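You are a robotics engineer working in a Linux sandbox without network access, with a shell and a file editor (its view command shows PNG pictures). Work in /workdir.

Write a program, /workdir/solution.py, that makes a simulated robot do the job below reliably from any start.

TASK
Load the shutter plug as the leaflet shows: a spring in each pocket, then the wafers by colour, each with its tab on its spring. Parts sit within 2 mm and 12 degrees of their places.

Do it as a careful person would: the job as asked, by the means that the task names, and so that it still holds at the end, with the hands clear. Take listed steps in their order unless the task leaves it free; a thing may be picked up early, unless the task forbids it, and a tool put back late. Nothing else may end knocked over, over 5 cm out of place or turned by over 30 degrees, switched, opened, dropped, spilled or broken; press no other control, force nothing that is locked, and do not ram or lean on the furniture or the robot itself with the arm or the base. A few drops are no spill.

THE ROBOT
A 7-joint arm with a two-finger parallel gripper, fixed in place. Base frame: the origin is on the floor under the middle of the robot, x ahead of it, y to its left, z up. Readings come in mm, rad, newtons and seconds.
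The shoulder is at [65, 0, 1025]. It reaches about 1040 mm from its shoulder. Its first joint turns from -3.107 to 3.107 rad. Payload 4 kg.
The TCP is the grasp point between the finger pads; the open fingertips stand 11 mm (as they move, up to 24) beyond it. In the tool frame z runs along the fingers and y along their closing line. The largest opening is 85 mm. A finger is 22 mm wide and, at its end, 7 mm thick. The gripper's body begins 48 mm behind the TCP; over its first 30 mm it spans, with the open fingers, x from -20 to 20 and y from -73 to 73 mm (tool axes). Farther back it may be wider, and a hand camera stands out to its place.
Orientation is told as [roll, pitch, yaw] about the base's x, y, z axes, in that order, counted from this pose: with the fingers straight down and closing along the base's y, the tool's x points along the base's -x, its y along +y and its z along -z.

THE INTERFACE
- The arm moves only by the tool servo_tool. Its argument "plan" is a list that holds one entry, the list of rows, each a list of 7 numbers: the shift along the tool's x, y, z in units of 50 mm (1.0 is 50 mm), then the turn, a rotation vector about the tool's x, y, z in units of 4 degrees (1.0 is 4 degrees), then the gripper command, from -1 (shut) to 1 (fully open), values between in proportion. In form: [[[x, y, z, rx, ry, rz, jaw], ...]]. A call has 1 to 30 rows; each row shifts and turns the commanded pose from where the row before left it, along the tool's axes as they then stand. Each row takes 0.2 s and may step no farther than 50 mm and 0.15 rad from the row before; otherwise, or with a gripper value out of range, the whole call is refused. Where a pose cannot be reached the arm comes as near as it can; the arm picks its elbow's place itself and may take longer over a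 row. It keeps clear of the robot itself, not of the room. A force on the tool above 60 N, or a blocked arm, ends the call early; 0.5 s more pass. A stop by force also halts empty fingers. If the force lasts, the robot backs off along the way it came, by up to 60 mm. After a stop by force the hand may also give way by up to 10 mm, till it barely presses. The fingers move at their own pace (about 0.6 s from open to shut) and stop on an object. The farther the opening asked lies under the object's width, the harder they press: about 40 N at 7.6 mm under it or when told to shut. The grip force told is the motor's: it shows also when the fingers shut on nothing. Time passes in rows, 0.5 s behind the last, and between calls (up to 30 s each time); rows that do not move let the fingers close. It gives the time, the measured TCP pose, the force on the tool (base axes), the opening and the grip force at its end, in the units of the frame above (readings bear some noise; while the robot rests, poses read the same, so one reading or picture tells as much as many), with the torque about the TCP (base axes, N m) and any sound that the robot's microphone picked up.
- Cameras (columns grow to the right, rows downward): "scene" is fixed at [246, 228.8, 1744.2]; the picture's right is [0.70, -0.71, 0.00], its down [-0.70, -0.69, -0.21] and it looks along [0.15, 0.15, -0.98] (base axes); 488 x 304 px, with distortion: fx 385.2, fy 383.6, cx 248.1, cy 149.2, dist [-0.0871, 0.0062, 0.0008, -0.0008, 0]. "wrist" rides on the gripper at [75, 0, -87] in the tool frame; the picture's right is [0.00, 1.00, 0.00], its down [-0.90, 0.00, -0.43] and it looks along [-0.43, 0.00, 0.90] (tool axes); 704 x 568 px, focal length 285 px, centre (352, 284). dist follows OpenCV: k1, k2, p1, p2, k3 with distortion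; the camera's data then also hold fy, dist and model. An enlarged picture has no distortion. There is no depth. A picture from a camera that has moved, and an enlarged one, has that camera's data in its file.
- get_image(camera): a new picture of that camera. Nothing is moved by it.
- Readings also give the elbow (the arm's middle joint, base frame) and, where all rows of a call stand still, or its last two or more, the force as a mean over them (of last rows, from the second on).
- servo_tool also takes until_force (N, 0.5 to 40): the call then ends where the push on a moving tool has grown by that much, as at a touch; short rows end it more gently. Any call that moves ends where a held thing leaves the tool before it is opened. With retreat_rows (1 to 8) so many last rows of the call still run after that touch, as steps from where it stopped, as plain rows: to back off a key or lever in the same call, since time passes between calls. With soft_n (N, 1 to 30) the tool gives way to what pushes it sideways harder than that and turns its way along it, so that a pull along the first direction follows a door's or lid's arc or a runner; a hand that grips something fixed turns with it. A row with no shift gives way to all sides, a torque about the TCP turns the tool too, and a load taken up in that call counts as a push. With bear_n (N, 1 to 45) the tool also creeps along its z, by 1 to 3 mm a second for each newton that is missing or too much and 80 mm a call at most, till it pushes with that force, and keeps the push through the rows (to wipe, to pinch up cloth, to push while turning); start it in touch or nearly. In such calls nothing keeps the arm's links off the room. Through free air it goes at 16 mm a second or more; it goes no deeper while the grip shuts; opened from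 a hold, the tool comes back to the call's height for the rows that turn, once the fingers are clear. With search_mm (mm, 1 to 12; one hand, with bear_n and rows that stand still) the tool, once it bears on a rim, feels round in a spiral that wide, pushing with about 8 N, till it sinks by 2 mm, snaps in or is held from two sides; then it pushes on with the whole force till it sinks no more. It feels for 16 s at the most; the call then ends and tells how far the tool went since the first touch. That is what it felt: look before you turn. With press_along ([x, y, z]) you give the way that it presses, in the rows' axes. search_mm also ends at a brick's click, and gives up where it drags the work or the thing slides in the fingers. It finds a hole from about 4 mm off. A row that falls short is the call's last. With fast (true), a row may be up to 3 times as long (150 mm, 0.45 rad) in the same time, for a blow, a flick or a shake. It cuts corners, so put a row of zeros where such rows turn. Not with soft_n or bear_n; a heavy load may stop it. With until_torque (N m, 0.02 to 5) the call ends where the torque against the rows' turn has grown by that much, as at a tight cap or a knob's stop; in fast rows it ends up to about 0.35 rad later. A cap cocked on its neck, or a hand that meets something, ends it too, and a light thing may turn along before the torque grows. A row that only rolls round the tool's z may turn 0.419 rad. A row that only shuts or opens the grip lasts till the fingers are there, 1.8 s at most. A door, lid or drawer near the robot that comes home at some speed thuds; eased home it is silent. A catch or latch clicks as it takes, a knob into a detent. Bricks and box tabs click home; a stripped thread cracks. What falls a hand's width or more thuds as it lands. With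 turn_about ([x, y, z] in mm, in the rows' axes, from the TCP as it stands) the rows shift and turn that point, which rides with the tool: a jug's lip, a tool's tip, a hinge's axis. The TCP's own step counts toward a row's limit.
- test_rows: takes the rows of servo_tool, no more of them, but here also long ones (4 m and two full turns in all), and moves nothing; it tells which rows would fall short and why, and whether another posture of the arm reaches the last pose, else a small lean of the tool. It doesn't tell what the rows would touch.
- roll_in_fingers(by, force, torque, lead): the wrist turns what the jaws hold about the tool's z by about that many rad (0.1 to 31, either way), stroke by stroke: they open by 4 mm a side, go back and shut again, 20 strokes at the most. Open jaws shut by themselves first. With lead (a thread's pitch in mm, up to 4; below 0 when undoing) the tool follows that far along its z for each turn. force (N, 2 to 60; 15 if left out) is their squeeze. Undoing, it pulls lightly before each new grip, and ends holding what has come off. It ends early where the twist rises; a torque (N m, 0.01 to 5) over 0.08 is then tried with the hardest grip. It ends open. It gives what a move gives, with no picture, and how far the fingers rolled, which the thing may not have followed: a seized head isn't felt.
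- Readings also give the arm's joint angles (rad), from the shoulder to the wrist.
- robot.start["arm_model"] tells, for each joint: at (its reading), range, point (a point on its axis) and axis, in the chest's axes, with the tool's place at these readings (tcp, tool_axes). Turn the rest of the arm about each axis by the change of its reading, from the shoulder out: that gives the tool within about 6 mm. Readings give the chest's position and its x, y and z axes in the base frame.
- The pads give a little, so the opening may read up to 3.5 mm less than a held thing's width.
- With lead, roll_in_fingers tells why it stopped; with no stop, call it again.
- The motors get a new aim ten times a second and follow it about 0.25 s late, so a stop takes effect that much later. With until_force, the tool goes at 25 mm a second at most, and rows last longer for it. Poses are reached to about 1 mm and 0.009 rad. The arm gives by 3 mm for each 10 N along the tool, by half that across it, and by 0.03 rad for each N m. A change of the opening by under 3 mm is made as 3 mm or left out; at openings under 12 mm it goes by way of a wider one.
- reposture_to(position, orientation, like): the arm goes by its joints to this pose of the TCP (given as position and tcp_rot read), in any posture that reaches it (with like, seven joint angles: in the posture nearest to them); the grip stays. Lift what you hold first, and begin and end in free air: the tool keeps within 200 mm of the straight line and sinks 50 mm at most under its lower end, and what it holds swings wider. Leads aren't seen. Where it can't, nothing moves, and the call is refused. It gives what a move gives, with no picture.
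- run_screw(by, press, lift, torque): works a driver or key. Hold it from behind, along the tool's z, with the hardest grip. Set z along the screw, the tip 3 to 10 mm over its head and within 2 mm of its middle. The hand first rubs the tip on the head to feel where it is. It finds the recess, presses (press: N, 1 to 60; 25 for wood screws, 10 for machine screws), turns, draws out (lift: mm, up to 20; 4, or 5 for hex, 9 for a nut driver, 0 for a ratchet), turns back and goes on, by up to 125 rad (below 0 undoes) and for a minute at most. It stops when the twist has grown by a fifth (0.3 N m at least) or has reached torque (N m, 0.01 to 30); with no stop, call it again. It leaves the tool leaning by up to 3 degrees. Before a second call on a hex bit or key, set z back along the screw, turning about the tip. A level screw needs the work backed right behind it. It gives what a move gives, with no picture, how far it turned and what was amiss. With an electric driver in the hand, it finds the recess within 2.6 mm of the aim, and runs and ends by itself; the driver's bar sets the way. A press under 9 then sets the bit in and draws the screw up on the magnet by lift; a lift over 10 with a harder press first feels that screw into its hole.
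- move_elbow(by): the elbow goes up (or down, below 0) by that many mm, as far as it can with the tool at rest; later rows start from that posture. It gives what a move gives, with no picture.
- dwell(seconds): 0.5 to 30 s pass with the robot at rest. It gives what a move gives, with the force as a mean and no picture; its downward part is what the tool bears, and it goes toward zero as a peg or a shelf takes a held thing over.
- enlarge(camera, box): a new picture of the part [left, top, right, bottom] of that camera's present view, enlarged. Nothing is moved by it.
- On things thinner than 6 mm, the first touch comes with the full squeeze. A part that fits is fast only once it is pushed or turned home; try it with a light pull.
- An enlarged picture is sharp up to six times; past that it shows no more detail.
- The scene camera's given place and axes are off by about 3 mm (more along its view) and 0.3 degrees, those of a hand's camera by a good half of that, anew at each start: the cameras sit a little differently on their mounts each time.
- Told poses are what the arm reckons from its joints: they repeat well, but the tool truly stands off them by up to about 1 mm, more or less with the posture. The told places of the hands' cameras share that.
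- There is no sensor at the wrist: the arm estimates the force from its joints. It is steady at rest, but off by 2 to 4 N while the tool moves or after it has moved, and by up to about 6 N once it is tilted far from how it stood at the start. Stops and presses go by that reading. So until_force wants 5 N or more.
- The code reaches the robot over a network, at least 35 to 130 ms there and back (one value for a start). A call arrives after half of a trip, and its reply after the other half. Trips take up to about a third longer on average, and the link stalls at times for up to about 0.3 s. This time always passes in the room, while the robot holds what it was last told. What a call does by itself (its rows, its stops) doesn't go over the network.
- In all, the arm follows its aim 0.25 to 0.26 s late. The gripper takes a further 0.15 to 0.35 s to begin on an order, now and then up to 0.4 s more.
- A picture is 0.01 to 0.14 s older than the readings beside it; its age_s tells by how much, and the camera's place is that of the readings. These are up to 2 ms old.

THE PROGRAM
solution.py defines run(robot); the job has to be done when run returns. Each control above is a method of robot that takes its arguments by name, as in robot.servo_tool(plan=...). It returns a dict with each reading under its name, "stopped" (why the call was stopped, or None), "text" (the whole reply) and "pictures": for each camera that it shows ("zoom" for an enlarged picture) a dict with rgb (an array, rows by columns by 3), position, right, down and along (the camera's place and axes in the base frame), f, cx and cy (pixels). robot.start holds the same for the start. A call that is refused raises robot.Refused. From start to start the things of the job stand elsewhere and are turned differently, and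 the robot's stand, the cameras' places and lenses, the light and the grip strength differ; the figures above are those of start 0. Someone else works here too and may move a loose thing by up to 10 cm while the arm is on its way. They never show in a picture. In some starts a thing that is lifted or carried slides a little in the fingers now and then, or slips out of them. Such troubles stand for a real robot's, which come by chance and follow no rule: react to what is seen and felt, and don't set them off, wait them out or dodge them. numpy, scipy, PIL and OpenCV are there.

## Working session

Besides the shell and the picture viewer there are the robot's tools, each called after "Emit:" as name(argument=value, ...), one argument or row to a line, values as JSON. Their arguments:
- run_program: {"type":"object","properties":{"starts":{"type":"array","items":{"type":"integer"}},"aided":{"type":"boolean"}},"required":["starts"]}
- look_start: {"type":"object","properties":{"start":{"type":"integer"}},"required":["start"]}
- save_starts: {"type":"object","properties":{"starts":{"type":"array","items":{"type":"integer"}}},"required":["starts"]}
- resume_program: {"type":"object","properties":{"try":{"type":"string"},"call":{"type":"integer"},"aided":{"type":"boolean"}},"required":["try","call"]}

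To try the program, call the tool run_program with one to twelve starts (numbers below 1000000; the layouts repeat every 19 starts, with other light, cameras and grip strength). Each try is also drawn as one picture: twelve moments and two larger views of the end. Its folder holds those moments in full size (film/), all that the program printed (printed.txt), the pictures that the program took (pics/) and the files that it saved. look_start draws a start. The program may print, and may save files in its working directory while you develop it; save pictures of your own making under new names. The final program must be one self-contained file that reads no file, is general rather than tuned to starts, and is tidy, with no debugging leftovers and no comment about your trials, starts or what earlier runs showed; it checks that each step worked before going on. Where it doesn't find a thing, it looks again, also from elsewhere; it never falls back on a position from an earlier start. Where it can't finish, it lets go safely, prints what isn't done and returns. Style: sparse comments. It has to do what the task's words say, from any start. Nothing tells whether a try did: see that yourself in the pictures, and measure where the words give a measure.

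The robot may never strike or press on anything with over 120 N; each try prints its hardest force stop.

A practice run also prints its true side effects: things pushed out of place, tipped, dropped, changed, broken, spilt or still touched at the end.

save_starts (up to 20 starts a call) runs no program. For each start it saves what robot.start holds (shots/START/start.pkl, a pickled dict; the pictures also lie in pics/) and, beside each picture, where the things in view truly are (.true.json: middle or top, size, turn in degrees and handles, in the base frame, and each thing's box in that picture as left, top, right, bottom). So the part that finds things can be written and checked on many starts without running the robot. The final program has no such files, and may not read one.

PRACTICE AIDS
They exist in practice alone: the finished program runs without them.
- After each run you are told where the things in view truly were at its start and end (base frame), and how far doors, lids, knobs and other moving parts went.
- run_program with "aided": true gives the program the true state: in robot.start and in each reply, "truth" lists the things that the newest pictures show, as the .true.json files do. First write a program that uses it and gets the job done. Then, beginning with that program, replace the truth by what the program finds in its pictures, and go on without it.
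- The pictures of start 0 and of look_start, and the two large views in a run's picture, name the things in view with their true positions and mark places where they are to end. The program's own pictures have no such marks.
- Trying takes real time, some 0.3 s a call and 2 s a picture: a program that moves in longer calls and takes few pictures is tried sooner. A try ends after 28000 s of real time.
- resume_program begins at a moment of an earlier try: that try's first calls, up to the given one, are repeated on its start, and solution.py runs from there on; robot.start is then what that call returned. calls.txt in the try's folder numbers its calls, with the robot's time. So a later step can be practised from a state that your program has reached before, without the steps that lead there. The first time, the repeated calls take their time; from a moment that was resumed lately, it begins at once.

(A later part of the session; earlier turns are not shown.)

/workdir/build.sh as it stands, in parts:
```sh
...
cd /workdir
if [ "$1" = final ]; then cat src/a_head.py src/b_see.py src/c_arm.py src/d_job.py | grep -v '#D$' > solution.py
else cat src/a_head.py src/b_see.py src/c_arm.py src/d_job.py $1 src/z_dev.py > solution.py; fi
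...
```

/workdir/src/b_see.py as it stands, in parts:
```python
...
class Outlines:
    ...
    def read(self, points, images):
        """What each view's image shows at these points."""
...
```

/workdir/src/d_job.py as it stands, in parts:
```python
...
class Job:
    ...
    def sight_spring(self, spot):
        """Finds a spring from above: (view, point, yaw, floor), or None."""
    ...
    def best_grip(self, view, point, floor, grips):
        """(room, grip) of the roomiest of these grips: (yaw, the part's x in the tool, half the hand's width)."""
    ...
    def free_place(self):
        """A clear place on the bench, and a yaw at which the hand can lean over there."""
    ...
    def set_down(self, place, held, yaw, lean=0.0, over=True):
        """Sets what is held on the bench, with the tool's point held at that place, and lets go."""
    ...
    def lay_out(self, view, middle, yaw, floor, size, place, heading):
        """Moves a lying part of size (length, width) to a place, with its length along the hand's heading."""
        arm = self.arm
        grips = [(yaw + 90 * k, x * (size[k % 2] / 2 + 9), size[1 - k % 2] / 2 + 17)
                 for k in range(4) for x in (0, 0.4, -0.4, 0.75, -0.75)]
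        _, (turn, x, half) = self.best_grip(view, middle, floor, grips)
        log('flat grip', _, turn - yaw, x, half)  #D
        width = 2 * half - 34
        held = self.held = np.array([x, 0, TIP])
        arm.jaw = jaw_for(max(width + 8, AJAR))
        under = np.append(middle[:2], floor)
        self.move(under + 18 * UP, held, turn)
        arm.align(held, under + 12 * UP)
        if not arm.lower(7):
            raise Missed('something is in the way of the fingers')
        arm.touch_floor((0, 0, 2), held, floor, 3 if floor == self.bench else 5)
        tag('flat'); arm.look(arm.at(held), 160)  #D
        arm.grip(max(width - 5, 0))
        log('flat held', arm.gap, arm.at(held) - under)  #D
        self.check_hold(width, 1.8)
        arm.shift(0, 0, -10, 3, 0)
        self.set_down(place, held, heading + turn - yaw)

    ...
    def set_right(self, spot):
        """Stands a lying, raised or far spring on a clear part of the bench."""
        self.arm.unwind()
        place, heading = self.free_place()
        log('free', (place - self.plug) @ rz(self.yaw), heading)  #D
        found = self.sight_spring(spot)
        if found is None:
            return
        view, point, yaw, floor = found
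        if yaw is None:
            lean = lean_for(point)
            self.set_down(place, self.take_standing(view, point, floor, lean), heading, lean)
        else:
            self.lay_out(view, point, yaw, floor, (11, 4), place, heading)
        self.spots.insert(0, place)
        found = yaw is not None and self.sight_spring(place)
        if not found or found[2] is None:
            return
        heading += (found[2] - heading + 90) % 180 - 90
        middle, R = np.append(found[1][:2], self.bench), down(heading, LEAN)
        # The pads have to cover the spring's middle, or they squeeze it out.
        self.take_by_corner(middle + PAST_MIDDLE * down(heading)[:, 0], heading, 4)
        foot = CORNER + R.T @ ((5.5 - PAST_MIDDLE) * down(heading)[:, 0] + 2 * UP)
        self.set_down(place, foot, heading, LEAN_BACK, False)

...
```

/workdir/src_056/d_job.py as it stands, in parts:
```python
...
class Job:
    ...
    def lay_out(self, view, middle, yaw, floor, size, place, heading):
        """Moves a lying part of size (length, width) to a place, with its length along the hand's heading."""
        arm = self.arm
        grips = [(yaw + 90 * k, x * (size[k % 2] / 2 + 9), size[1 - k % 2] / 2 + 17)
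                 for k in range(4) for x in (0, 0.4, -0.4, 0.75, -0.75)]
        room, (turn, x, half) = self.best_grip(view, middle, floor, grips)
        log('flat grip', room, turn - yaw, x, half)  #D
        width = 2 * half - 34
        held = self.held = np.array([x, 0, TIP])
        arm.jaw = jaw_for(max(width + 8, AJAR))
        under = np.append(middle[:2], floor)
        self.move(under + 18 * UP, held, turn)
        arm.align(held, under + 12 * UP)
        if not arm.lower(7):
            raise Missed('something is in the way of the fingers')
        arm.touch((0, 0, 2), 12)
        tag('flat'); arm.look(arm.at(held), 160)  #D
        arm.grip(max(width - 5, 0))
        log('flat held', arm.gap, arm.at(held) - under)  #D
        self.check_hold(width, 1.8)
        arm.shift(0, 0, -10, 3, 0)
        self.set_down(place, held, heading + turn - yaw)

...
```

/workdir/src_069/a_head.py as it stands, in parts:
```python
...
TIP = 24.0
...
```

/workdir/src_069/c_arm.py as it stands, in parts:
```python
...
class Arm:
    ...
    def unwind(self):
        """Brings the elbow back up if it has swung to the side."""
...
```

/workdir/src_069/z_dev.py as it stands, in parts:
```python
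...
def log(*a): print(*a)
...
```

```bash
cd /workdir; for d in runs/077_*; do echo $d; grep -h "PLACE\|RESULT\|MISSED\|flat grip\|astray\|Error" $d/log.txt | cut -c1-150 | sed 's/; the commanded pose is now the measured one//'; done
```

```text
runs/077_start121
PLACE 6 [-21.82  43.5  -36.  ] off 3.9115882634646937 0
flat grip -4.414508495145318 270 -4.4 22.5
RESULT miss something is in the way of the fingers [1.073, 1.208, 0.719, 0.819, -0.689, 1.297, -2.745]
flat grip -4.414508495145318 270 -4.4 22.5
RESULT miss something is in the way of the fingers [1.073, 1.199, 0.71, 0.84, -0.688, 1.278, -2.742]
flat grip -4.414508495145318 270 -4.4 22.5
RESULT miss something is in the way of the fingers [1.065, 1.203, 0.695, 0.82, -0.668, 1.29, -2.758]
RESULT gone
PLACE 11 [-70.27  32.06 -36.  ] off -1.1874408993387817 25
astray [392.2 542.3 899.2] [392.36 542.31 903.51] [1.096, 0.904, 0.19, 0.916, -0.15, 1.332, -0.159] [0.5, -2.3, -0.5]
flat grip -7.334371720695936 270 -8.25 22.5
RESULT miss something is in the way of the fingers [1.148, 1.196, 0.7, 0.841, -0.67, 1.279, -2.456]
flat grip -3.7213713182069093 270 -8.25 22.5
RESULT miss something is in the way of the fingers [1.129, 1.182, 0.635, 0.845, -0.613, 1.258, -2.477]
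flat grip -3.646794631126844 270 -8.25 22.5
RESULT miss something is in the way of the fingers [1.152, 1.196, 0.714, 0.848, -0.691, 1.279, -2.443]
RESULT standing
PLACE 17 [ 19.12  37.05 -36.  ] off 7.295941583958154 -25
astray [527.2 469.9 801.7] [527.04 468.64 788.8 ] [0.599, 1.14, -0.56, 0.853, 0.532, 1.26, 2.583] [-5.3, -2.4, 28.3]
MISSED the arm did not get there [527.3 469.9 801.8] 11.1 [0.597, 1.14, -0.562, 0.852, 0.531, 1.262, 2.585]
PLACE 3 [-108.13   36.    -36.  ] off -29.868742319216693 0
flat grip 4 270 -8.25 22.5
RESULT standing
PLACE 3 [-22.22  46.5  -36.  ] off 3.7584994847727557 0
astray [380.5 462.3 898.7] [379.84 461.92 903.45] [0.869, 0.73, -0.178, 1.285, 0.136, 1.138, -0.274] [-0.9, -0.4, -0.4]
flat grip -2.5550698250884327 270 0.0 22.5
RESULT miss something is in the way of the fingers [0.995, 1.176, 0.464, 0.792, -0.445, 1.244, -2.852]
flat grip -2.404273832252418 270 0.0 22.5
RESULT miss something is in the way of the fingers [1.019, 1.19, 0.557, 0.791, -0.543, 1.269, -2.813]
flat grip -2.382208642762591 270 0.0 22.5
RESULT miss something is in the way of the fingers [1.054, 1.208, 0.677, 0.796, -0.654, 1.295, -2.77]
RESULT gone
PLACE 6 [-70.94  37.32 -36.  ] off -1.1860172591961202 0
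flat grip -1.4882385167053744 270 0.0 22.5
RESULT miss something is in the way of the fingers [1.136, 1.208, 0.695, 0.805, -0.668, 1.3, -2.834]
flat grip -1.4882385167053744 270 0.0 22.5
RESULT miss something is in the way of the fingers [1.141, 1.206, 0.705, 0.817, -0.677, 1.293, -2.831]
flat grip -1.4882385167053744 270 0.0 22.5
RESULT miss something is in the way of the fingers [1.136, 1.199, 0.686, 0.826, -0.663, 1.278, -2.831]
RESULT standing
PLACE 11 [ 18.37  43.03 -36.  ] off 7.359788688902995 0
astray [490.7 346.1 898.4] [490.72 345.7  903.51] [0.684, 0.698, 0.014, 1.33, -0.007, 1.114, 0.115] [0.1, 0.3, 1.9]
flat grip -0.7402920446685197 270 -8.25 22.5
RESULT miss something is in the way of the fingers [0.97, 1.211, 0.611, 0.759, -0.59, 1.299, -2.796]
flat grip -0.781475284773882 270 -8.25 22.5
RESULT miss something is in the way of the fingers [0.99, 1.22, 0.682, 0.77, -0.665, 1.311, -2.768]
flat grip -0.5827616630325206 270 -8.25 22.5
RESULT miss something is in the way of the fingers [1.012, 1.237, 0.764, 0.766, -0.737, 1.335, -2.751]
RESULT gone
flat grip 4 270 0.0 22.5
MISSED the fingers do not hold the part [493.3 343.2 764. ] 5.2 [0.501, 0.916, -0.304, 1.44, 0.326, 0.838, 1.443]
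flat grip -2.3945644856536523 270 0.0 22.5
MISSED something is in the way of the fingers [511.1 507.2 770.3] 18.9 [1.037, 1.192, 0.593, 0.808, -0.571, 1.26, -2.805]
flat grip -2.4804849976092243 270 0.0 22.5
MISSED something is in the way of the fingers [511.7 507.8 771.7] 18.9 [1.04, 1.203, 0.63, 0.789, -0.611, 1.288, -2.786]
flat grip -2.5550698250885153 270 0.0 22.5
MISSED something is in the way of the fingers [345.6 447.3 762.3] 13.7 [1.782, 1.602, 1.061, 0.874, -0.094, 1.576, -2.011]
runs/077_start124
PLACE 6 [-68.39  66.55 -36.  ] off -6.111255518243951 0
flat grip 1.32139891939987 270 -8.25 22.5
RESULT standing
MISSED the fingers do not hold the part [442.2 321.1 763.2] 6.5 [0.623, 0.808, -0.119, 1.658, 0.14, 0.684, -0.028]
PLACE 17 [-108.18   58.    -36.  ] off -9.72998099046282 -25
flat grip 4 270 -8.25 22.5
RESULT standing
PLACE 3 [-18.58  67.5  -36.  ] off -1.7138829009313383 0
flat grip -1.1645446699074113 270 -8.25 22.5
RESULT miss something is in the way of the fingers [1.075, 1.155, 0.806, 1.035, -0.778, 1.227, -2.719]
flat grip -1.4589502369397613 270 -8.25 22.5
RESULT standing
PLACE 3 [-68.24  69.96 -36.  ] off -6.08297525456976 0
flat grip 0.9700224727797095 270 -8.25 22.5
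RESULT standing
PLACE 6 [ 22.21  61.5  -36.  ] off 1.9210587601272664 0
flat grip 4 270 -8.25 22.5
RESULT standing
PLACE 11 [-107.79   64.    -36.  ] off -9.660293580259918 0
flat grip 4 270 -4.4 22.5
RESULT standing
PLACE 17 [-19.11  53.4  -36.  ] off -1.7281319452673358 25
astray [388.  394.2 897.1] [388.31 394.29 903.11] [0.77, 0.625, -0.176, 1.494, 0.122, 1.03, -0.18] [-0.4, -0.6, 0.6]
flat grip 4 270 -8.25 22.5
RESULT miss something is in the way of the fingers [0.979, 1.061, 0.503, 1.1, -0.489, 1.094, -2.517]
flat grip 4 270 -8.25 22.5
RESULT standing
PLACE 3 [-68.24  69.96 -36.  ] off -6.08297525456976 0
flat grip 0.38373930908277654 270 -8.25 22.5
RESULT standing
runs/077_start125
PLACE 3 [ 34.74 129.35 -36.  ] off -6.371657463619215 0
flat grip -1.0929727167885632 270 -8.25 22.5
RESULT standing
MISSED the fingers do not hold the part [343.9 319.9 764.2] 6.4 [1.463, 0.916, 0.981, 1.944, -1.019, 0.885, 0.859]
PLACE 11 [ -5.65 127.08 -36.  ] off -10.286796149460997 0
flat grip 4 270 -8.25 22.5
RESULT standing
PLACE 17 [-55.45 128.5  -36.  ] off -14.694543383523495 25
flat grip 4 270 -8.25 22.5
RESULT lying
PLACE 3 [ 34.74 129.35 -36.  ] off -6.371657463619215 0
flat grip -0.6197114204931179 270 -8.25 22.5
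RESULT standing
PLACE 3 [-92.47 148.5  -36.  ] off -17.606975078412916 0
flat grip 0.45971682922021423 270 -8.25 22.5
RESULT standing
PLACE 6 [ -4.92 132.05 -36.  ] off -10.23067336193867 0
MISSED stopped in row 13: the held thing left the tool [385.2 422.6 840.1] 4.8 [0.442, 0.942, -0.916, 1.44
PLACE 11 [-54.56 134.5  -36.  ] off -14.593954076818278 -25
MISSED stopped in row 11: the held thing left the tool [355.  429.7 840.2] 5.1 [0.637, 0.796, -0.576, 1.51
PLACE 17 [ 32.66 115.34 -36.  ] off -6.81996787812912 0
flat grip 4 270 0.0 22.5
RESULT standing
PLACE 3 [-92.47 148.5  -36.  ] off -17.606975078412916 0
flat grip -0.44779998496203677 270 -8.25 22.5
RESULT standing
runs/077_start129
PLACE 3 [ 22.21  74.14 -36.  ] off 1.9983134171615973 0
flat grip -0.9917394709221299 270 -8.25 22.5
RESULT standing
PLACE 3 [-107.4   82.5  -36. ] off -10.107629969540653 0
flat grip -1.1645446699074538 270 -8.25 22.5
RESULT miss something is in the way of the fingers [0.649, 1.072, -0.588, 1.169, 0.604, 1.063, 2.642]
flat grip -1.4589502369398142 270 -8.25 22.5
RESULT miss something is in the way of the fingers [0.592, 1.122, -0.742, 1.15, 0.738, 1.129, 2.581]
flat grip -1.3426541525337843 270 -8.25 22.5
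RESULT standing
MISSED stopped in row 10: the held thing left the tool [ 474.6  244.7 1018.6] 0.0 [0.229, 0.48, -0.485, 1.
PLACE 6 [-16.92  73.5  -36.  ] off -2.661517382866606 0
flat grip 4 270 -8.25 22.5
RESULT lying
PLACE 11 [-67.07  71.5  -36.  ] off -7.411946130609181 0
flat grip 4 270 -4.4 22.5
RESULT standing
PLACE 17 [ 21.48  59.7  -36.  ] off 2.055642426493165 25
flat grip 4 270 0.0 22.5
RESULT standing
PLACE 3 [-107.4   82.5  -36. ] off -10.107629969540653 0
flat grip 0.27299122545287036 270 -8.25 22.5
RESULT standing
MISSED stopped in row 12: the held thing left the tool [ 321.5  309.4 1022.2] 0.0 [0.075, 0.527, -1.232, 1
PLACE 3 [-16.71  76.5  -36.  ] off -2.5782129040605355 0
flat grip -0.9049158043790207 270 -8.25 22.5
RESULT standing
runs/077_start133
PLACE 11 [-16.71 114.55 -36.  ] off -6.097559879702203 0
flat grip 4 270 -8.25 22.5
RESULT standing
PLACE 17 [-65.02 110.5  -36.  ] off -10.078170025250614 25
flat grip 4 270 -8.25 22.5
RESULT standing
PLACE 3 [ 26. 120. -36.] off -2.0440509675552505 0
flat grip -1.8696493457378065 270 -8.25 22.5
RESULT miss something is in the way of the fingers [0.949, 1.255, 0.675, 0.665, -0.653, 1.354, -2.908]
flat grip -1.9115756528046042 270 -8.25 22.5
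RESULT miss something is in the way of the fingers [0.955, 1.253, 0.67, 0.674, -0.641, 1.344, -2.901]
flat grip -1.51687665715333 270 -8.25 22.5
RESULT miss something is in the way of the fingers [0.944, 1.262, 0.672, 0.649, -0.653, 1.365, -2.908]
RESULT standing
PLACE 3 [-102.86  127.5   -36.  ] off -27.03303845550454 0
flat grip -0.9180433206267367 270 -8.25 22.5
RESULT standing
PLACE 6 [-16.49 120.   -36.  ] off -6.057859535239459 0
flat grip 4 270 -8.25 22.5
RESULT standing
PLACE 11 [-64.65 116.5  -36.  ] off -9.98989285322736 -25
flat grip 4 270 -8.25 22.5
RESULT standing
PLACE 17 [ 25.06 106.   -36.  ] off -1.7695653859836398 0
flat grip 4 270 0.0 22.5
RESULT gone
MISSED stopped in row 20: the held thing left the tool [ 369.1  439.  1028.9] 0.0 [0.63, 0.649, -0.663, 1.
PLACE 3 [-102.86  127.5   -36.  ] off -27.03303845550454 0
flat grip -0.4447368751124827 270 -8.25 22.5
astray [337.6 305.1 837.8] [338.62 305.49 842.06] [0.995, 0.529, 0.239, 1.925, -0.192, 0.71, 0.136] [1.7, -0.4, 1.9]
RESULT standing
runs/077_start137
PLACE 3 [-57.99  76.5  -36.  ] off -16.894447558563286 0
flat grip -0.8026147180556071 270 -8.25 22.5
RESULT standing
PLACE 6 [ 25.62  52.45 -36.  ] off -8.360307670116839 0
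flat grip -0.7233981019084695 270 -4.4 22.5
RESULT standing
PLACE 11 [-97.97  78.08 -36.  ] off -20.187754690239444 0
flat grip 4 270 -4.4 22.5
RESULT standing
PLACE 17 [-14.84  50.75 -36.  ] off -12.266026096544692 25
flat grip 1.828224887500001 270 -4.4 22.5
RESULT miss stopped in row 5: the arm was blocked (arm near the robot's body) [1.93, 0.618, 1.576, 2.37, -
RESULT lying
PLACE 3 [-57.99  76.5  -36.  ] off -16.894447558563286 0
flat grip 0.7929833832777871 270 -8.25 22.5
RESULT standing
MISSED stopped in row 12: the held thing left the tool [ 480.2  232.4 1023.1] 0.0 [0.18, 0.483, -0.525, 1.
PLACE 3 [ 26.39  55.5  -36.  ] off -8.267422012388465 0
flat grip 0.4734491460281152 270 -8.25 22.5
RESULT standing
MISSED stopped in row 14: the held thing left the tool [ 448.3  251.3 1029.7] 0.0 [0.346, 0.407, -0.344, 1
PLACE 6 [-96.74  82.99 -36.  ] off -20.04484687658814 0
flat grip 4 270 -8.25 22.5
RESULT standing
PLACE 11 [-13.39  56.6  -36.  ] off -12.114694291754802 -25
flat grip 3.821345887696632 270 -8.25 22.5
RESULT standing
runs/077_start307
PLACE 3 [-58.28 126.   -36.  ] off -4.358183038516813 0
flat grip -0.740292044668528 270 -8.25 22.5
RESULT miss something is in the way of the fingers [0.621, 1.29, -0.562, 0.583, 0.55, 1.353, 2.896]
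flat grip -0.5827616630325103 270 -8.25 22.5
RESULT miss something is in the way of the fingers [0.627, 1.293, -0.56, 0.574, 0.555, 1.36, 2.897]
flat grip -0.5827616630325103 270 -8.25 22.5
RESULT standing
MISSED stopped in row 3: the held thing left the tool [412.3 282.3 785.5] 0.0 [0.574, 0.698, -0.14, 1.822,
PLACE 3 [ 30.34 115.5  -36.  ] off 2.867588261062224 0
flat grip -2.6837898648608407 270 -8.25 22.5
RESULT miss something is in the way of the fingers [0.791, 1.267, 0.675, 0.627, -0.656, 1.372, -2.766]
flat grip -2.5758165046068844 270 -8.25 22.5
RESULT miss something is in the way of the fingers [0.791, 1.274, 0.682, 0.618, -0.66, 1.377, -2.765]
flat grip -1.5152920356314203 270 -8.25 22.5
RESULT standing
PLACE 6 [-97.78 127.5  -36.  ] off -7.956476913669263 0
flat grip 4 270 -8.25 22.5
RESULT standing
PLACE 11 [ -9.76 112.   -36.  ] off -0.33595872943641325 0
MISSED stopped in row 9: the held thing left the tool [449.2 330.2 840.3] 5.8 [0.538, 0.712, -0.272, 1.56,
MISSED stopped in row 18: the held thing left the tool [ 458.9  295.6 1040.9] 0.0 [0.45, 0.476, -0.304, 1.
MISSED stopped in row 6: the held thing left the tool [429.4 282.9 952.3] 0.0 [0.538, 0.461, -0.169, 1.58,
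PLACE 17 [-59.99 112.   -36.  ] off -4.479939604362727 25
flat grip 4 270 -4.4 22.5
RESULT standing
PLACE 3 [ 30.34 115.5  -36.  ] off 2.867588261062224 0
flat grip 1.0140677682241064 270 -8.25 22.5
RESULT standing
PLACE 3 [-97.41 130.5  -36.  ] off -8.077957520416987 0
flat grip 2.855388112216035 270 -8.25 22.5
RESULT miss stopped in row 26: the held thing left the tool [0.892, 0.794, 0.213, 1.358, -0.182, 1.007, 0.
RESULT gone
PLACE 6 [ -9.14 117.   -36.  ] off -0.32871684682243085 0
flat grip 4 270 -8.25 22.5
RESULT standing
runs/077_start318
PLACE 3 [-113.55  130.5   -36.  ] off -4.897777410102947 0
flat grip -1.8696493457379302 270 -8.25 22.5
RESULT miss something is in the way of the fingers [0.716, 1.171, -0.541, 0.881, 0.527, 1.199, 2.773]
flat grip -1.7073139674586766 270 -8.25 22.5
RESULT miss something is in the way of the fingers [0.684, 1.194, -0.658, 0.885, 0.651, 1.225, 2.719]
flat grip -1.6947145226879732 270 -8.25 22.5
RESULT miss something is in the way of the fingers [0.66, 1.22, -0.749, 0.874, 0.735, 1.258, 2.683]
RESULT standing
PLACE 3 [-24.75 133.5  -36.  ] off 2.7354770926399965 0
flat grip -0.3135114335891117 270 -8.25 22.5
RESULT miss something is in the way of the fingers [0.986, 1.147, 0.593, 0.922, -0.576, 1.211, -2.843]
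flat grip -0.31526063989622144 270 -8.25 22.5
RESULT miss something is in the way of the fingers [1.03, 1.168, 0.712, 0.935, -0.689, 1.236, -2.796]
flat grip -0.3135114335891117 270 -8.25 22.5
RESULT miss something is in the way of the fingers [1.04, 1.176, 0.745, 0.932, -0.719, 1.25, -2.782]
RESULT standing
PLACE 6 [-73.5 129.  -36. ] off -1.4769683800896587 0
MISSED stopped in row 22: the held thing left the tool [463.2 459.2 839.6] 5.5 [0.489, 1.072, -0.895, 1.10
PLACE 11 [ 15.74 127.   -36.  ] off 6.249799685174992 0
flat grip 4 270 -8.25 22.5
RESULT standing
PLACE 17 [-113.06  116.5   -36.  ] off -5.005149891845377 25
flat grip 4 270 -8.25 22.5
RESULT standing
PLACE 3 [-24.75 133.5  -36.  ] off 2.7354770926399965 0
RESULT not seen
PLACE 3 [-73.61 132.   -36.  ] off -1.4697384087054104 0
flat grip -0.005224272486516121 270 -8.25 22.5
RESULT standing
PLACE 6 [ 15.52 132.   -36.  ] off 6.200257885774448 0
flat grip 3.263039932642658 270 -8.25 22.5
RESULT miss stopped in row 8: the held thing left the tool [1.698, 1.232, 0.421, 1.485, 0.513, 1.314, -2.5
RESULT lying
flat grip 4 270 0.0 22.5
MISSED stopped in row 4: the held thing left the tool [462.1 454.9 839.8] 5.1 [0.482, 1.059, -0.888, 1.126
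```

```bash
cd /workdir && for n in 125 129 133 137; do f=runs/077_start$n/log.txt; for k in $(grep -n "RESULT lying\|RESULT gone" $f | cut -d: -f1); do echo "== $n line $k"; sed -n "$((k-24)),${k}p" $f | cut -c1-170 | grep -v "^touch"; done; done
```

```text
== 125 line 253
flat held 11.2 [ 0.36  0.04 -0.02]
      [v056_down t=639.3]
set down [ 0.02  0.48 -0.14]
      [v057_sight t=655.3]
ring [342.56 309.53 750.64] -0.01 coil [342.48 307.99 742.44] 135 0.116
      [v058_corner t=674.2]
corner [-0.74  0.43  0.13]
      [v059_corner t=677.7]
      [v060_corner t=684.3]
corner held 3.8
      [v061_down t=690.9]
set down [-0.61  1.17 -0.27]
      [v062_sight t=705.9]
ring [340.48 312.57 750.64] -0.07 coil [337.53 314.14 742.44] 135 0.11
RESULT lying
== 129 line 260
      [v056_flat t=638.7]
flat held 11.2 [ 1.18 -0.46  0.51]
      [v057_down t=652.4]
set down [-0.08  0.83  0.59]
      [v058_sight t=663.6]
ring [503.67 234.49 750.01] 0.01 coil [506.55 232.88 741.81] 135 0.111
      [v059_corner t=680.7]
corner [-1.05  0.47 -0.3 ]
      [v060_corner t=684.5]
      [v061_corner t=687.2]
corner held 3.8
      [v062_down t=693.9]
set down [ 0.34 -0.17  1.13]
      [v063_sight t=708.2]
ring [508.07 228.89 750.01] -0.05 coil [511.05 227.03 741.81] 135 0.118
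RESULT lying
== 133 line 469
      [v111_flat t=1312.0]
flat held 11.2 [0.45 0.4  0.31]
      [v112_down t=1325.7]
set down [-0.5   0.51  0.31]
      [v113_sight t=1338.2]
ring [392.99 360.83 749.99] 0.01 coil [393.27 358.6  741.79] 135 0.1
      [v114_corner t=1355.6]
corner [-0.14  0.31 -0.01]
      [v115_corner t=1359.5]
      [v116_corner t=1361.9]
corner held 3.8
      [v117_down t=1368.7]
set down [ 1.16 -0.72  1.27]
      [v118_sight t=1383.3]
ring [393.71 356.91 749.99] 0.27 coil [393.72 353.8  741.79] 90 0.038
RESULT gone
== 137 line 319
      [v064_flat t=759.8]
flat held 11.2 [-0.52  1.02 -0.14]
      [v065_down t=778.4]
set down [-0.15  0.29 -0.16]
      [v066_sight t=795.4]
ring [315.24 263.15 750.68] -0.02 coil [312.37 264.53 742.48] 135 0.108
   STOP 800.0 stopped in row 5: the arm was blocked (arm near the robot's body); the commanded pose is now the measured one [262.7, 219.4, 870.0] 14.3
RESULT miss stopped in row 5: the arm was blocked (arm near the robot's body); the commanded pose is now the measured one [1.93, 0.618, 1.576, 2.37, -0.911, 0.871, 0.874]
   STOP 800.0 stopped in row 5: the arm was blocked (arm near the robot's body); the commanded pose is now the measured one [262.7, 219.4, 870.0] 14.3
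      [v067_missed t=801.6]
      [v068_over t=812.5]
free [-100. -146.  -36.] 135.08410505797644
      [v069_sight t=814.8]
ring [488.96 397.15 750.68] 0.0 coil [492.69 406.8  742.48] 141 0.002
      [v070_sight t=817.1]
ring [315.8  262.99 750.68] -0.03 coil [312.97 264.38 742.48] 135 0.111
RESULT lying
```

```bash
cd /workdir && python3 - <<'EOF'
p='src/d_job.py'; s=open(p).read()
def rep(a,b):
    global s
    assert s.count(a)==1,(a,s.count(a)); s=s.replace(a,b)
rep('''        _, (turn, x, half) = self.best_grip(view, middle, floor, grips)
        log('flat grip', _, turn - yaw, x, half)  #D
        width = 2 * half - 34
        held = self.held = np.array([x, 0, TIP])
''','''        room, (turn, x, half) = self.best_grip(view, middle, floor, grips)
        log('flat grip', room, turn - yaw, x, half)  #D
        width = 2 * half - 34
        held = self.held = np.array([x + np.sign(x) * np.clip(0.3 - room, 0, 1.6), 0, TIP])
''')
rep('''        self.spots.insert(0, place)
        found = yaw is not None and self.sight_spring(place)
''','''        self.spots.insert(0, place)
        self.arm.unwind()
        found = yaw is not None and self.sight_spring(place)
''')
open(p,'w').write(s)
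EOF
cat > src/x_loose.py <<'EOF'


_fetch = Job.fetch_wafer
_done = set()
def fetch_wafer(self, slot):
    if slot not in _done and not self.spots:
        _done.add(slot)
        place, heading = self.free_place()
        held = _fetch(self, slot)
        self.set_down(place, held, self.yaw - 90 + self.chance.uniform(-130, 130))
        self.spots.insert(0, place)
        log('ROUTED', slot)
    return _fetch(self, slot)
Job.fetch_wafer = fetch_wafer
EOF
./build.sh src/x_loose.py
```

```text
1851 solution.py
```

Emit:
run_program(
  starts=[2007,167,168,169,170,171,172,173],
)

```text
start 2007: the program ran to its end; ended at 3851 s after 2430 calls; force stops 0; side effects: none; picture: runs/078_start2007/film.png
truly, at the start (base frame, mm): spring holder middle [389.0, 453.0, 750.0], turned -45.0 degrees
truly, at the end (base frame, mm): wafer spring middle [541.0, 354.0, 778.0], turned -180.0 degrees; copper wafer middle [537.0, 349.0, 778.0], turned -45.0 degrees; wafer spring middle [526.0, 347.0, 778.0], turned -90.0 degrees; brass wafer middle [521.0, 361.0, 779.0], turned 135.0 degrees; wafer spring middle [523.0, 372.0, 778.0], turned 147.0 degrees; steel wafer middle [530.0, 352.0, 778.0], turned 134.0 degrees; wafer spring middle [517.0, 356.0, 778.0], turned -133.0 degrees; steel wafer middle [528.0, 358.0, 778.0], turned -44.0 degrees; wafer spring middle [532.0, 363.0, 778.0], turned -57.0 degrees; copper wafer middle [519.0, 367.0, 778.0], turned -45.0 degrees; wafer spring middle [535.0, 338.0, 778.0], turned 118.0 degrees; brass wafer middle [540.0, 343.0, 778.0], turned 135.0 degrees; shutter plug middle [529.0, 355.0, 776.0], turned -45.0 degrees; leaflet middle [602.0, 572.0, 873.0], turned -47.0 degrees; spring holder middle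 [389.0, 453.0, 750.0], turned -45.0 degrees; wafer holder middle [606.0, 159.0, 749.0], turned -28.0 degrees

start 167: the program ran to its end; ended at 1270 s after 814 calls; force stops 1, the hardest at 60 N; side effects: none; picture: runs/078_start167/film.png
truly, at the start (base frame, mm): brass wafer middle [398.0, 187.0, 763.0], turned -31.0 degrees; steel wafer middle [422.0, 173.0, 763.0], turned -31.0 degrees; spring holder middle [318.0, 453.0, 750.0], turned -45.0 degrees
truly, at the end (base frame, mm): wafer spring middle [446.0, 356.0, 778.0], turned -90.0 degrees; copper wafer middle [466.0, 349.0, 779.0], turned -45.0 degrees; wafer spring middle [471.0, 353.0, 778.0], turned 179.0 degrees; brass wafer middle [469.0, 342.0, 778.0], turned 135.0 degrees; wafer spring middle [453.0, 371.0, 778.0], turned 60.0 degrees; steel wafer middle [460.0, 351.0, 778.0], turned 136.0 degrees; wafer spring middle [462.0, 362.0, 778.0], turned 116.0 degrees; steel wafer middle [457.0, 358.0, 778.0], turned -45.0 degrees; wafer spring middle [464.0, 338.0, 778.0], turned -91.0 degrees; copper wafer middle [448.0, 367.0, 778.0], turned -45.0 degrees; wafer spring middle [455.0, 347.0, 778.0], turned 169.0 degrees; brass wafer middle [451.0, 360.0, 778.0], turned 135.0 degrees; shutter plug middle [459.0, 354.0, 776.0], turned -45.0 degrees; leaflet middle [551.0, 513.0, 873.0], turned -48.0 degrees; spring holder middle [318.0, 453.0, 750.0], turned -45.0 degrees; wafer holder middle [433.0, 164.0, 749.0], turned -31.0 degrees

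start 168: the program ran to its end; ended at 1462 s after 910 calls; force stops 0; side effects: none; picture: runs/078_start168/film.png
truly, at the start (base frame, mm): steel wafer middle [674.0, 360.0, 763.0], turned -43.0 degrees; spring holder middle [309.0, 372.0, 750.0], turned -41.0 degrees
truly, at the end (base frame, mm): wafer spring middle [446.0, 427.0, 778.0], turned 122.0 degrees; copper wafer middle [466.0, 419.0, 778.0], turned -45.0 degrees; wafer spring middle [471.0, 424.0, 778.0], turned 125.0 degrees; brass wafer middle [469.0, 413.0, 778.0], turned 136.0 degrees; wafer spring middle [455.0, 417.0, 778.0], turned 83.0 degrees; steel wafer middle [460.0, 422.0, 778.0], turned 135.0 degrees; wafer spring middle [462.0, 433.0, 778.0], turned -68.0 degrees; steel wafer middle [457.0, 428.0, 778.0], turned -45.0 degrees; wafer spring middle [453.0, 443.0, 778.0], turned -152.0 degrees; copper wafer middle [448.0, 438.0, 778.0], turned -45.0 degrees; wafer spring middle [465.0, 408.0, 778.0], turned 24.0 degrees; brass wafer middle [451.0, 431.0, 778.0], turned 135.0 degrees; shutter plug middle [459.0, 425.0, 776.0], turned -45.0 degrees; spring holder middle [309.0, 372.0, 750.0], turned -41.0 degrees; leaflet middle [543.0, 692.0, 873.0], turned -43.0 degrees; wafer holder middle [664.0, 369.0, 749.0], turned -43.0 degrees

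start 169: the program ran to its end; ended at 1256 s after 800 calls; force stops 0; side effects: none; picture: runs/078_start169/film.png
truly, at the start (base frame, mm): brass wafer middle [610.0, 325.0, 763.0], turned -26.0 degrees
truly, at the end (base frame, mm): wafer spring middle [525.0, 419.0, 778.0], turned 104.0 degrees; copper wafer middle [536.0, 420.0, 779.0], turned -45.0 degrees; wafer spring middle [516.0, 427.0, 778.0], turned 164.0 degrees; brass wafer middle [539.0, 414.0, 778.0], turned 136.0 degrees; wafer spring middle [540.0, 425.0, 778.0], turned 13.0 degrees; steel wafer middle [529.0, 423.0, 779.0], turned 135.0 degrees; wafer spring middle [531.0, 435.0, 778.0], turned 122.0 degrees; steel wafer middle [527.0, 430.0, 778.0], turned -45.0 degrees; wafer spring middle [534.0, 410.0, 778.0], turned -138.0 degrees; copper wafer middle [518.0, 439.0, 779.0], turned -45.0 degrees; wafer spring middle [522.0, 443.0, 778.0], turned -152.0 degrees; brass wafer middle [520.0, 432.0, 778.0], turned 135.0 degrees; shutter plug middle [528.0, 426.0, 776.0], turned -45.0 degrees; spring holder middle [389.0, 523.0, 750.0], turned -45.0 degrees; wafer holder middle [672.0, 293.0, 749.0], turned -26.0 degrees; leaflet middle [667.0, 680.0, 873.0], turned -55.0 degrees

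start 170: the program ran to its end; ended at 1149 s after 731 calls; force stops 0; side effects: none; picture: runs/078_start170/film.png
truly, at the start (base frame, mm): copper wafer middle [569.0, 274.0, 763.0], turned -28.0 degrees; copper wafer middle [544.0, 287.0, 763.0], turned -28.0 degrees; wafer holder middle [506.0, 306.0, 749.0], turned -28.0 degrees
truly, at the end (base frame, mm): wafer spring middle [465.0, 478.0, 778.0], turned -121.0 degrees; copper wafer middle [467.0, 490.0, 778.0], turned -45.0 degrees; wafer spring middle [446.0, 497.0, 778.0], turned 160.0 degrees; brass wafer middle [470.0, 483.0, 778.0], turned 135.0 degrees; wafer spring middle [472.0, 494.0, 778.0], turned 138.0 degrees; steel wafer middle [460.0, 492.0, 778.0], turned 135.0 degrees; wafer spring middle [462.0, 504.0, 778.0], turned -156.0 degrees; steel wafer middle [458.0, 499.0, 778.0], turned -45.0 degrees; wafer spring middle [453.0, 513.0, 778.0], turned 133.0 degrees; copper wafer middle [449.0, 508.0, 778.0], turned -45.0 degrees; wafer spring middle [456.0, 488.0, 778.0], turned -31.0 degrees; brass wafer middle [451.0, 501.0, 778.0], turned 135.0 degrees; shutter plug middle [459.0, 495.0, 776.0], turned -45.0 degrees; leaflet middle [706.0, 607.0, 873.0], turned -58.0 degrees; spring holder middle [318.0, 594.0, 750.0], turned -45.0 degrees; wafer holder middle [506.0, 306.0, 749.0], turned -28.0 degrees

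start 171: the program ran to its end; ended at 1951 s after 1258 calls; force stops 0; side effects: none; picture: runs/078_start171/film.png
truly, at the start (base frame, mm): wafer holder middle [608.0, 243.0, 749.0], turned -56.0 degrees; shutter plug middle [460.0, 424.0, 776.0], turned -45.0 degrees
truly, at the end (base frame, mm): wafer spring middle [456.0, 417.0, 778.0], turned -90.0 degrees; copper wafer middle [467.0, 419.0, 778.0], turned -45.0 degrees; wafer spring middle [465.0, 408.0, 778.0], turned 150.0 degrees; brass wafer middle [469.0, 413.0, 779.0], turned 136.0 degrees; wafer spring middle [446.0, 426.0, 778.0], turned -165.0 degrees; steel wafer middle [460.0, 422.0, 778.0], turned 135.0 degrees; wafer spring middle [471.0, 424.0, 778.0], turned 92.0 degrees; steel wafer middle [457.0, 428.0, 778.0], turned -45.0 degrees; wafer spring middle [462.0, 433.0, 778.0], turned -71.0 degrees; copper wafer middle [448.0, 437.0, 778.0], turned -45.0 degrees; wafer spring middle [453.0, 442.0, 778.0], turned 136.0 degrees; brass wafer middle [451.0, 431.0, 778.0], turned 135.0 degrees; shutter plug middle [459.0, 425.0, 776.0], turned -45.0 degrees; leaflet middle [679.0, 510.0, 873.0], turned -48.0 degrees; spring holder middle [318.0, 523.0, 750.0], turned -45.0 degrees; wafer holder middle [607.0, 243.0, 749.0], turned -56.0 degrees

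start 172: the program ran to its end; ended at 1466 s after 914 calls; force stops 0; side effects: none; picture: runs/078_start172/film.png
truly, at the start (base frame, mm): 
truly, at the end (base frame, mm): wafer spring middle [465.0, 408.0, 778.0], turned -32.0 degrees; copper wafer middle [467.0, 419.0, 778.0], turned -46.0 degrees; wafer spring middle [462.0, 433.0, 778.0], turned 120.0 degrees; brass wafer middle [469.0, 412.0, 778.0], turned 135.0 degrees; wafer spring middle [471.0, 423.0, 778.0], turned -90.0 degrees; steel wafer middle [460.0, 422.0, 778.0], turned 133.0 degrees; wafer spring middle [453.0, 442.0, 778.0], turned -160.0 degrees; steel wafer middle [457.0, 428.0, 778.0], turned -45.0 degrees; wafer spring middle [456.0, 417.0, 778.0], turned 167.0 degrees; copper wafer middle [448.0, 437.0, 778.0], turned -45.0 degrees; wafer spring middle [446.0, 426.0, 778.0], turned -91.0 degrees; brass wafer middle [451.0, 431.0, 779.0], turned 135.0 degrees; shutter plug middle [459.0, 425.0, 776.0], turned -45.0 degrees; leaflet middle [656.0, 551.0, 873.0], turned -28.0 degrees; spring holder middle [318.0, 523.0, 750.0], turned -45.0 degrees; wafer holder middle [506.0, 241.0, 749.0], turned -65.0 degrees

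start 173: the program ran to its end; ended at 1931 s after 1199 calls; force stops 0; side effects: none; picture: runs/078_start173/film.png
truly, at the start (base frame, mm): copper wafer middle [683.0, 270.0, 763.0], turned -68.0 degrees; brass wafer middle [642.0, 374.0, 763.0], turned -68.0 degrees; copper wafer middle [673.0, 296.0, 763.0], turned -68.0 degrees; spring holder middle [354.0, 559.0, 750.0], turned -45.0 degrees; shutter plug middle [495.0, 460.0, 776.0], turned -45.0 degrees
truly, at the end (base frame, mm): wafer spring middle [507.0, 458.0, 778.0], turned 129.0 degrees; copper wafer middle [503.0, 454.0, 779.0], turned -45.0 degrees; wafer spring middle [482.0, 461.0, 778.0], turned -168.0 degrees; brass wafer middle [505.0, 447.0, 778.0], turned 135.0 degrees; wafer spring middle [501.0, 442.0, 778.0], turned 3.0 degrees; steel wafer middle [496.0, 456.0, 778.0], turned 137.0 degrees; wafer spring middle [498.0, 467.0, 778.0], turned -120.0 degrees; steel wafer middle [493.0, 463.0, 778.0], turned -44.0 degrees; wafer spring middle [489.0, 477.0, 778.0], turned 180.0 degrees; copper wafer middle [484.0, 472.0, 778.0], turned -45.0 degrees; wafer spring middle [491.0, 452.0, 778.0], turned 65.0 degrees; brass wafer middle [487.0, 466.0, 778.0], turned 135.0 degrees; shutter plug middle [495.0, 459.0, 776.0], turned -45.0 degrees; spring holder middle [354.0, 559.0, 750.0], turned -45.0 degrees; wafer holder middle [656.0, 334.0, 749.0], turned -68.0 degrees; leaflet middle [759.0, 594.0, 873.0], turned -24.0 degrees
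```

```bash
cd /workdir; for d in runs/078_*; do echo $d; grep -h "^side True\|^blocked at\|MISSED\|stuck\|Error\|Done\|Not done\|pulled" $d/log.txt | cut -c1-130 | sed 's/; the commanded pose is now the measured one//'; done
```

```text
runs/078_start167
side True True [364.44 287.06 762.07] [0.45 0.46 0.  ] 0.5476190476190477
blocked at [-15.6   -0.52   8.71]
blocked at [-16.31   0.33   7.91]
MISSED stopped in row 1: the force on the tool passed its limit at 60 N (the readings are from after the stop); the commanded pose
side True True [323.82 332.65 762.07] [ 0.28  0.69 -0.  ] 0.6904761904761905
blocked at [-10.33   0.5   10.32]
side True True [366.05 288.8  762.07] [1.1 0.  0. ] 0.8809523809523809
side True True [364.98 287.59 762.07] [ 0.03 -0.26  0.  ] 0.7976190476190477
side True True [364.44 288.96 762.07] [ 0.74 -0.13  0.  ] 0.5952380952380952
stuck 3.2276283942510418
side True True [363.91 289.51 762.07] [ 0.18  0.26 -0.  ] 0.5595238095238095
Done: six springs and six wafers are in.
runs/078_start168
side True True [393.28 273.18 761.44] [ 0.21 -0.17  0.  ] 0.6190476190476191
side True True [396.48 272.62 761.44] [-0.11 -0.1   0.  ] 0.5952380952380952
side True True [464.99 288.06 761.44] [-1.27 -0.04  0.  ] 0.9166666666666666
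side True True [431.07 338.07 761.44] [-0.87  0.69 -0.  ] 0.6666666666666666
side True True [428.37 340.16 761.44] [ 1.23 -0.53  0.  ] 0.5
side True True [428.71 338.52 761.44] [ 0.48  0.35 -0.  ] 0.5238095238095238
Done: six springs and six wafers are in.
runs/078_start169
side True True [404.18 358.87 763.07] [0.32 0.51 0.  ] 0.6309523809523809
side True True [461.77 360.08 763.07] [ 0.03 -0.17  0.  ] 0.5357142857142857
side True True [461.72 360.79 763.07] [ 0.51  0.52 -0.  ] 0.8214285714285714
stuck 2.5330149130932114
side True True [461.8  360.28 763.07] [ 0.19  0.8  -0.  ] 0.8095238095238095
stuck 2.3329189133652335
side True True [461.5  360.01 763.07] [0.78 0.37 0.  ] 0.6904761904761905
MISSED the fingers do not hold the part [482.1 471.5 769.3] 9.2 [1.038, 1.119, 0.021, 0.97, 0.414, 1.189, 1.145]
side True True [462.65 362.75 763.07] [-0.43  0.4  -0.  ] 0.75
Done: six springs and six wafers are in.
runs/078_start170
side True True [379.48 414.14 762.15] [ 0.73 -0.59 -0.  ] 0.6666666666666666
side True True [337.92 458.72 762.15] [-0.2   0.22  0.  ] 0.7380952380952381
side True True [377.84 415.4  762.15] [ 0.48  0.83 -0.  ] 0.9285714285714286
side True True [378.55 413.57 762.15] [-0.37 -0.2  -0.  ] 0.7738095238095238
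stuck 2.9491862577019674
side True True [378.1  415.06 762.15] [-0.13  0.37  0.  ] 0.6666666666666666
blocked at [ 9.36 -0.67  8.2 ]
side True True [377.86 414.08 762.15] [ 0.18  0.1  -0.  ] 0.5
Done: six springs and six wafers are in.
runs/078_start171
blocked at [-9.69 -7.39  6.  ]
blocked at [16.39 -6.98  6.01]
blocked at [16.97 -7.55  6.23]
blocked at [14.92 -6.96  6.53]
blocked at [17.04 -7.77  8.83]
blocked at [15.38 -7.17  5.94]
MISSED the spring does not go into its pocket [469.9 403.3 819.2] 4.0 [0.656, 0.859, -0.22, 1.318, 0.194, 0.984, 1.447]
side True True [433.62 317.03 761.52] [0.02 0.35 0.  ] 0.7142857142857143
side True True [392.31 360.11 761.52] [-0.32  0.31  0.  ] 0.5952380952380952
side True True [393.51 360.49 761.52] [-1.67  0.33  0.  ] 0.8690476190476191
MISSED stopped in row 4: the held thing left the tool [398.  366.8 840.1] 0.0 [0.939, 
MISSED stopped in row 4: the held thing left the tool [420.7 463.2 784.9] 9.6 [0.829, 
side True True [392.42 359.98 761.52] [-1.21  0.03 -0.  ] 1.0
side True True [394.02 360.9  761.52] [-1.24  0.14  0.  ] 0.9761904761904762
side True True [357.71 323.59 761.52] [ 0.16 -0.3  -0.  ] 0.6309523809523809
side True True [392.03 359.93 761.52] [ 0.23  0.12 -0.  ] 0.40476190476190477
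MISSED stopped in row 4: the held thing left the tool [395.6 358.9 840. ] 0.0 [0.833, 
side True True [391.75 358.51 761.52] [-0.07  0.21 -0.  ] 0.5238095238095238
Done: six springs and six wafers are in.
runs/078_start172
MISSED stopped in row 4: the held thing left the tool [236.4 538.7 840. ] 0.0 [1.253, 
side True True [378.98 343.6  762.2 ] [ 0.56 -0.17 -0.  ] 0.6785714285714286
side True True [378.43 344.52 762.2 ] [-0.1 -0.2  0. ] 0.5238095238095238
blocked at [-10.64   1.24  10.01]
side True True [377.89 345.67 762.2 ] [ 0.98  0.09 -0.  ] 0.8214285714285714
MISSED stopped in row 1: the held thing left the tool [377.  348.  813.6] 0.0 [1.134, 
side True True [338.06 388.3  762.2 ] [1.53 0.31 0.  ] 0.8809523809523809
side True True [339.13 387.92 762.2 ] [-0.81 -0.26 -0.  ] 0.8571428571428571
side True True [378.33 343.66 762.2 ] [ 0.19 -0.08  0.  ] 0.6785714285714286
side True True [378.69 345.12 762.2 ] [-0.17  0.42  0.  ] 0.6785714285714286
Done: six springs and six wafers are in.
runs/078_start173
blocked at [ 3.4  -7.3   8.62]
side True True [429.5  394.13 762.88] [0.25 0.4  0.  ] 0.6428571428571429
MISSED the fingers do not hold the part [448.4 506.3 770.3] 8.8 [1.103, 1.155, 0.003, 0.881, 0.415, 1.267, 1.093]
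side True True [430.49 397.68 762.88] [-0.03  0.76  0.  ] 0.7261904761904762
side True True [429.64 394.03 762.88] [ 0.54  0.06 -0.  ] 0.5952380952380952
side True True [428.97 395.21 762.88] [ 0.13 -0.46  0.  ] 0.75
MISSED stopped in row 1: the held thing left the tool [455.8 499.3 786.5] 10.8 [0.777,
side True True [427.28 394.9  762.88] [0.   0.18 0.  ] 0.7261904761904762
stuck 3.416276257818936
side True True [429.16 394.26 762.88] [ 0.24  0.37 -0.  ] 0.5
Done: six springs and six wafers are in.
runs/078_start2007
side True True [449.14 273.1  762.62] [0.6  0.03 0.  ] 0.5595238095238095
blocked at [-15.64  -0.11  10.3 ]
blocked at [-15.45   0.27  10.2 ]
MISSED stopped in row 13: the held thing left the tool [465.3 259.2 840.7] 0.0 [0.958,
MISSED stopped in row 4: the held thing left the tool [490.9 393.6 787. ] 9.9 [0.62, 0
MISSED stopped in row 5: the held thing left the tool [476.3 411.8 771. ] 9.9 [0.794, 
MISSED the fingers do not hold the wafer [482.5 416.6 764.2] 16.0 [0.819, 0.96, 0.082, 1.271, -0.084, 0.915, 0.279]
MISSED the fingers do not hold the wafer [532.  455.7 766.2] 16.0 [1.03, 1.164, 0.712, 0.96, -0.693, 1.218, -2.599]
MISSED stopped in row 6: the held thing left the tool [527.2 437.7 841.1] 9.9 [1.021, 
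MISSED something is in the way of the fingers [537.9 482.1 771.2] 0.0 [0.73, 1.168, -0.178, 0.775, 0.173, 1.21, 1.492]
MISSED stopped in row 6: the held thing left the tool [563.2 208.4 841.1] 0.0 [0.812, 
MISSED stopped in row 8: the held thing left the tool [497.7 321.4 840.9] 11.2 [0.461,
MISSED the fingers do not hold the part [484.5 400.1 773.5] 10.9 [0.913, 0.988, -0.103, 1.279, 0.581, 1.037, 1.051]
MISSED stopped in row 3: the held thing left the tool [451.5 270.7 766.8] 9.6 [0.803, 
side True True [405.86 316.21 762.62] [0.2  0.11 0.  ] 0.5119047619047619
MISSED stopped in row 5: the held thing left the tool [404.6 317.5 795.7] 8.8 [1.56, 0
MISSED stopped in row 16: the held thing left the tool [442.2 330.3 870.6] 9.1 [0.784,
side True True [428.85 251.66 762.62] [-1.03 -0.4  -0.  ] 0.9523809523809523
side True True [449.12 273.96 762.62] [0.36 0.47 0.  ] 0.7976190476190477
MISSED stopped in row 13: the held thing left the tool [500.9 321.2 839.3] 0.0 [0.613,
MISSED stopped in row 23: the held thing left the tool [463.1 289.9 870.8] 9.1 [0.808,
side True True [427.71 252.17 762.62] [2.1  0.29 0.  ] 0.9404761904761905
MISSED stopped in row 6: the held thing left the tool [613.7 160.9 840.2] 0.0 [0.405, 
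side True True [451.24 274.35 762.62] [ 1.2   0.44 -0.  ] 0.7142857142857143
MISSED the fingers do not hold the part [484.2 400.  769.9] 11.2 [0.953, 0.99, -0.024, 1.281, 0.511, 1.011, 1.086]
MISSED stopped in row 21: the held thing left the tool [479.9 361.9 840.3] 10.4 [0.67,
MISSED the fingers do not hold the part [483.4 400.8 769.3] 8.0 [0.885, 1.0, -0.164, 1.278, 0.637, 1.052, 1.005]
side True True [449.06 271.48 762.62] [0.63 0.51 0.  ] 0.6785714285714286
Done: six springs and six wafers are in.
```

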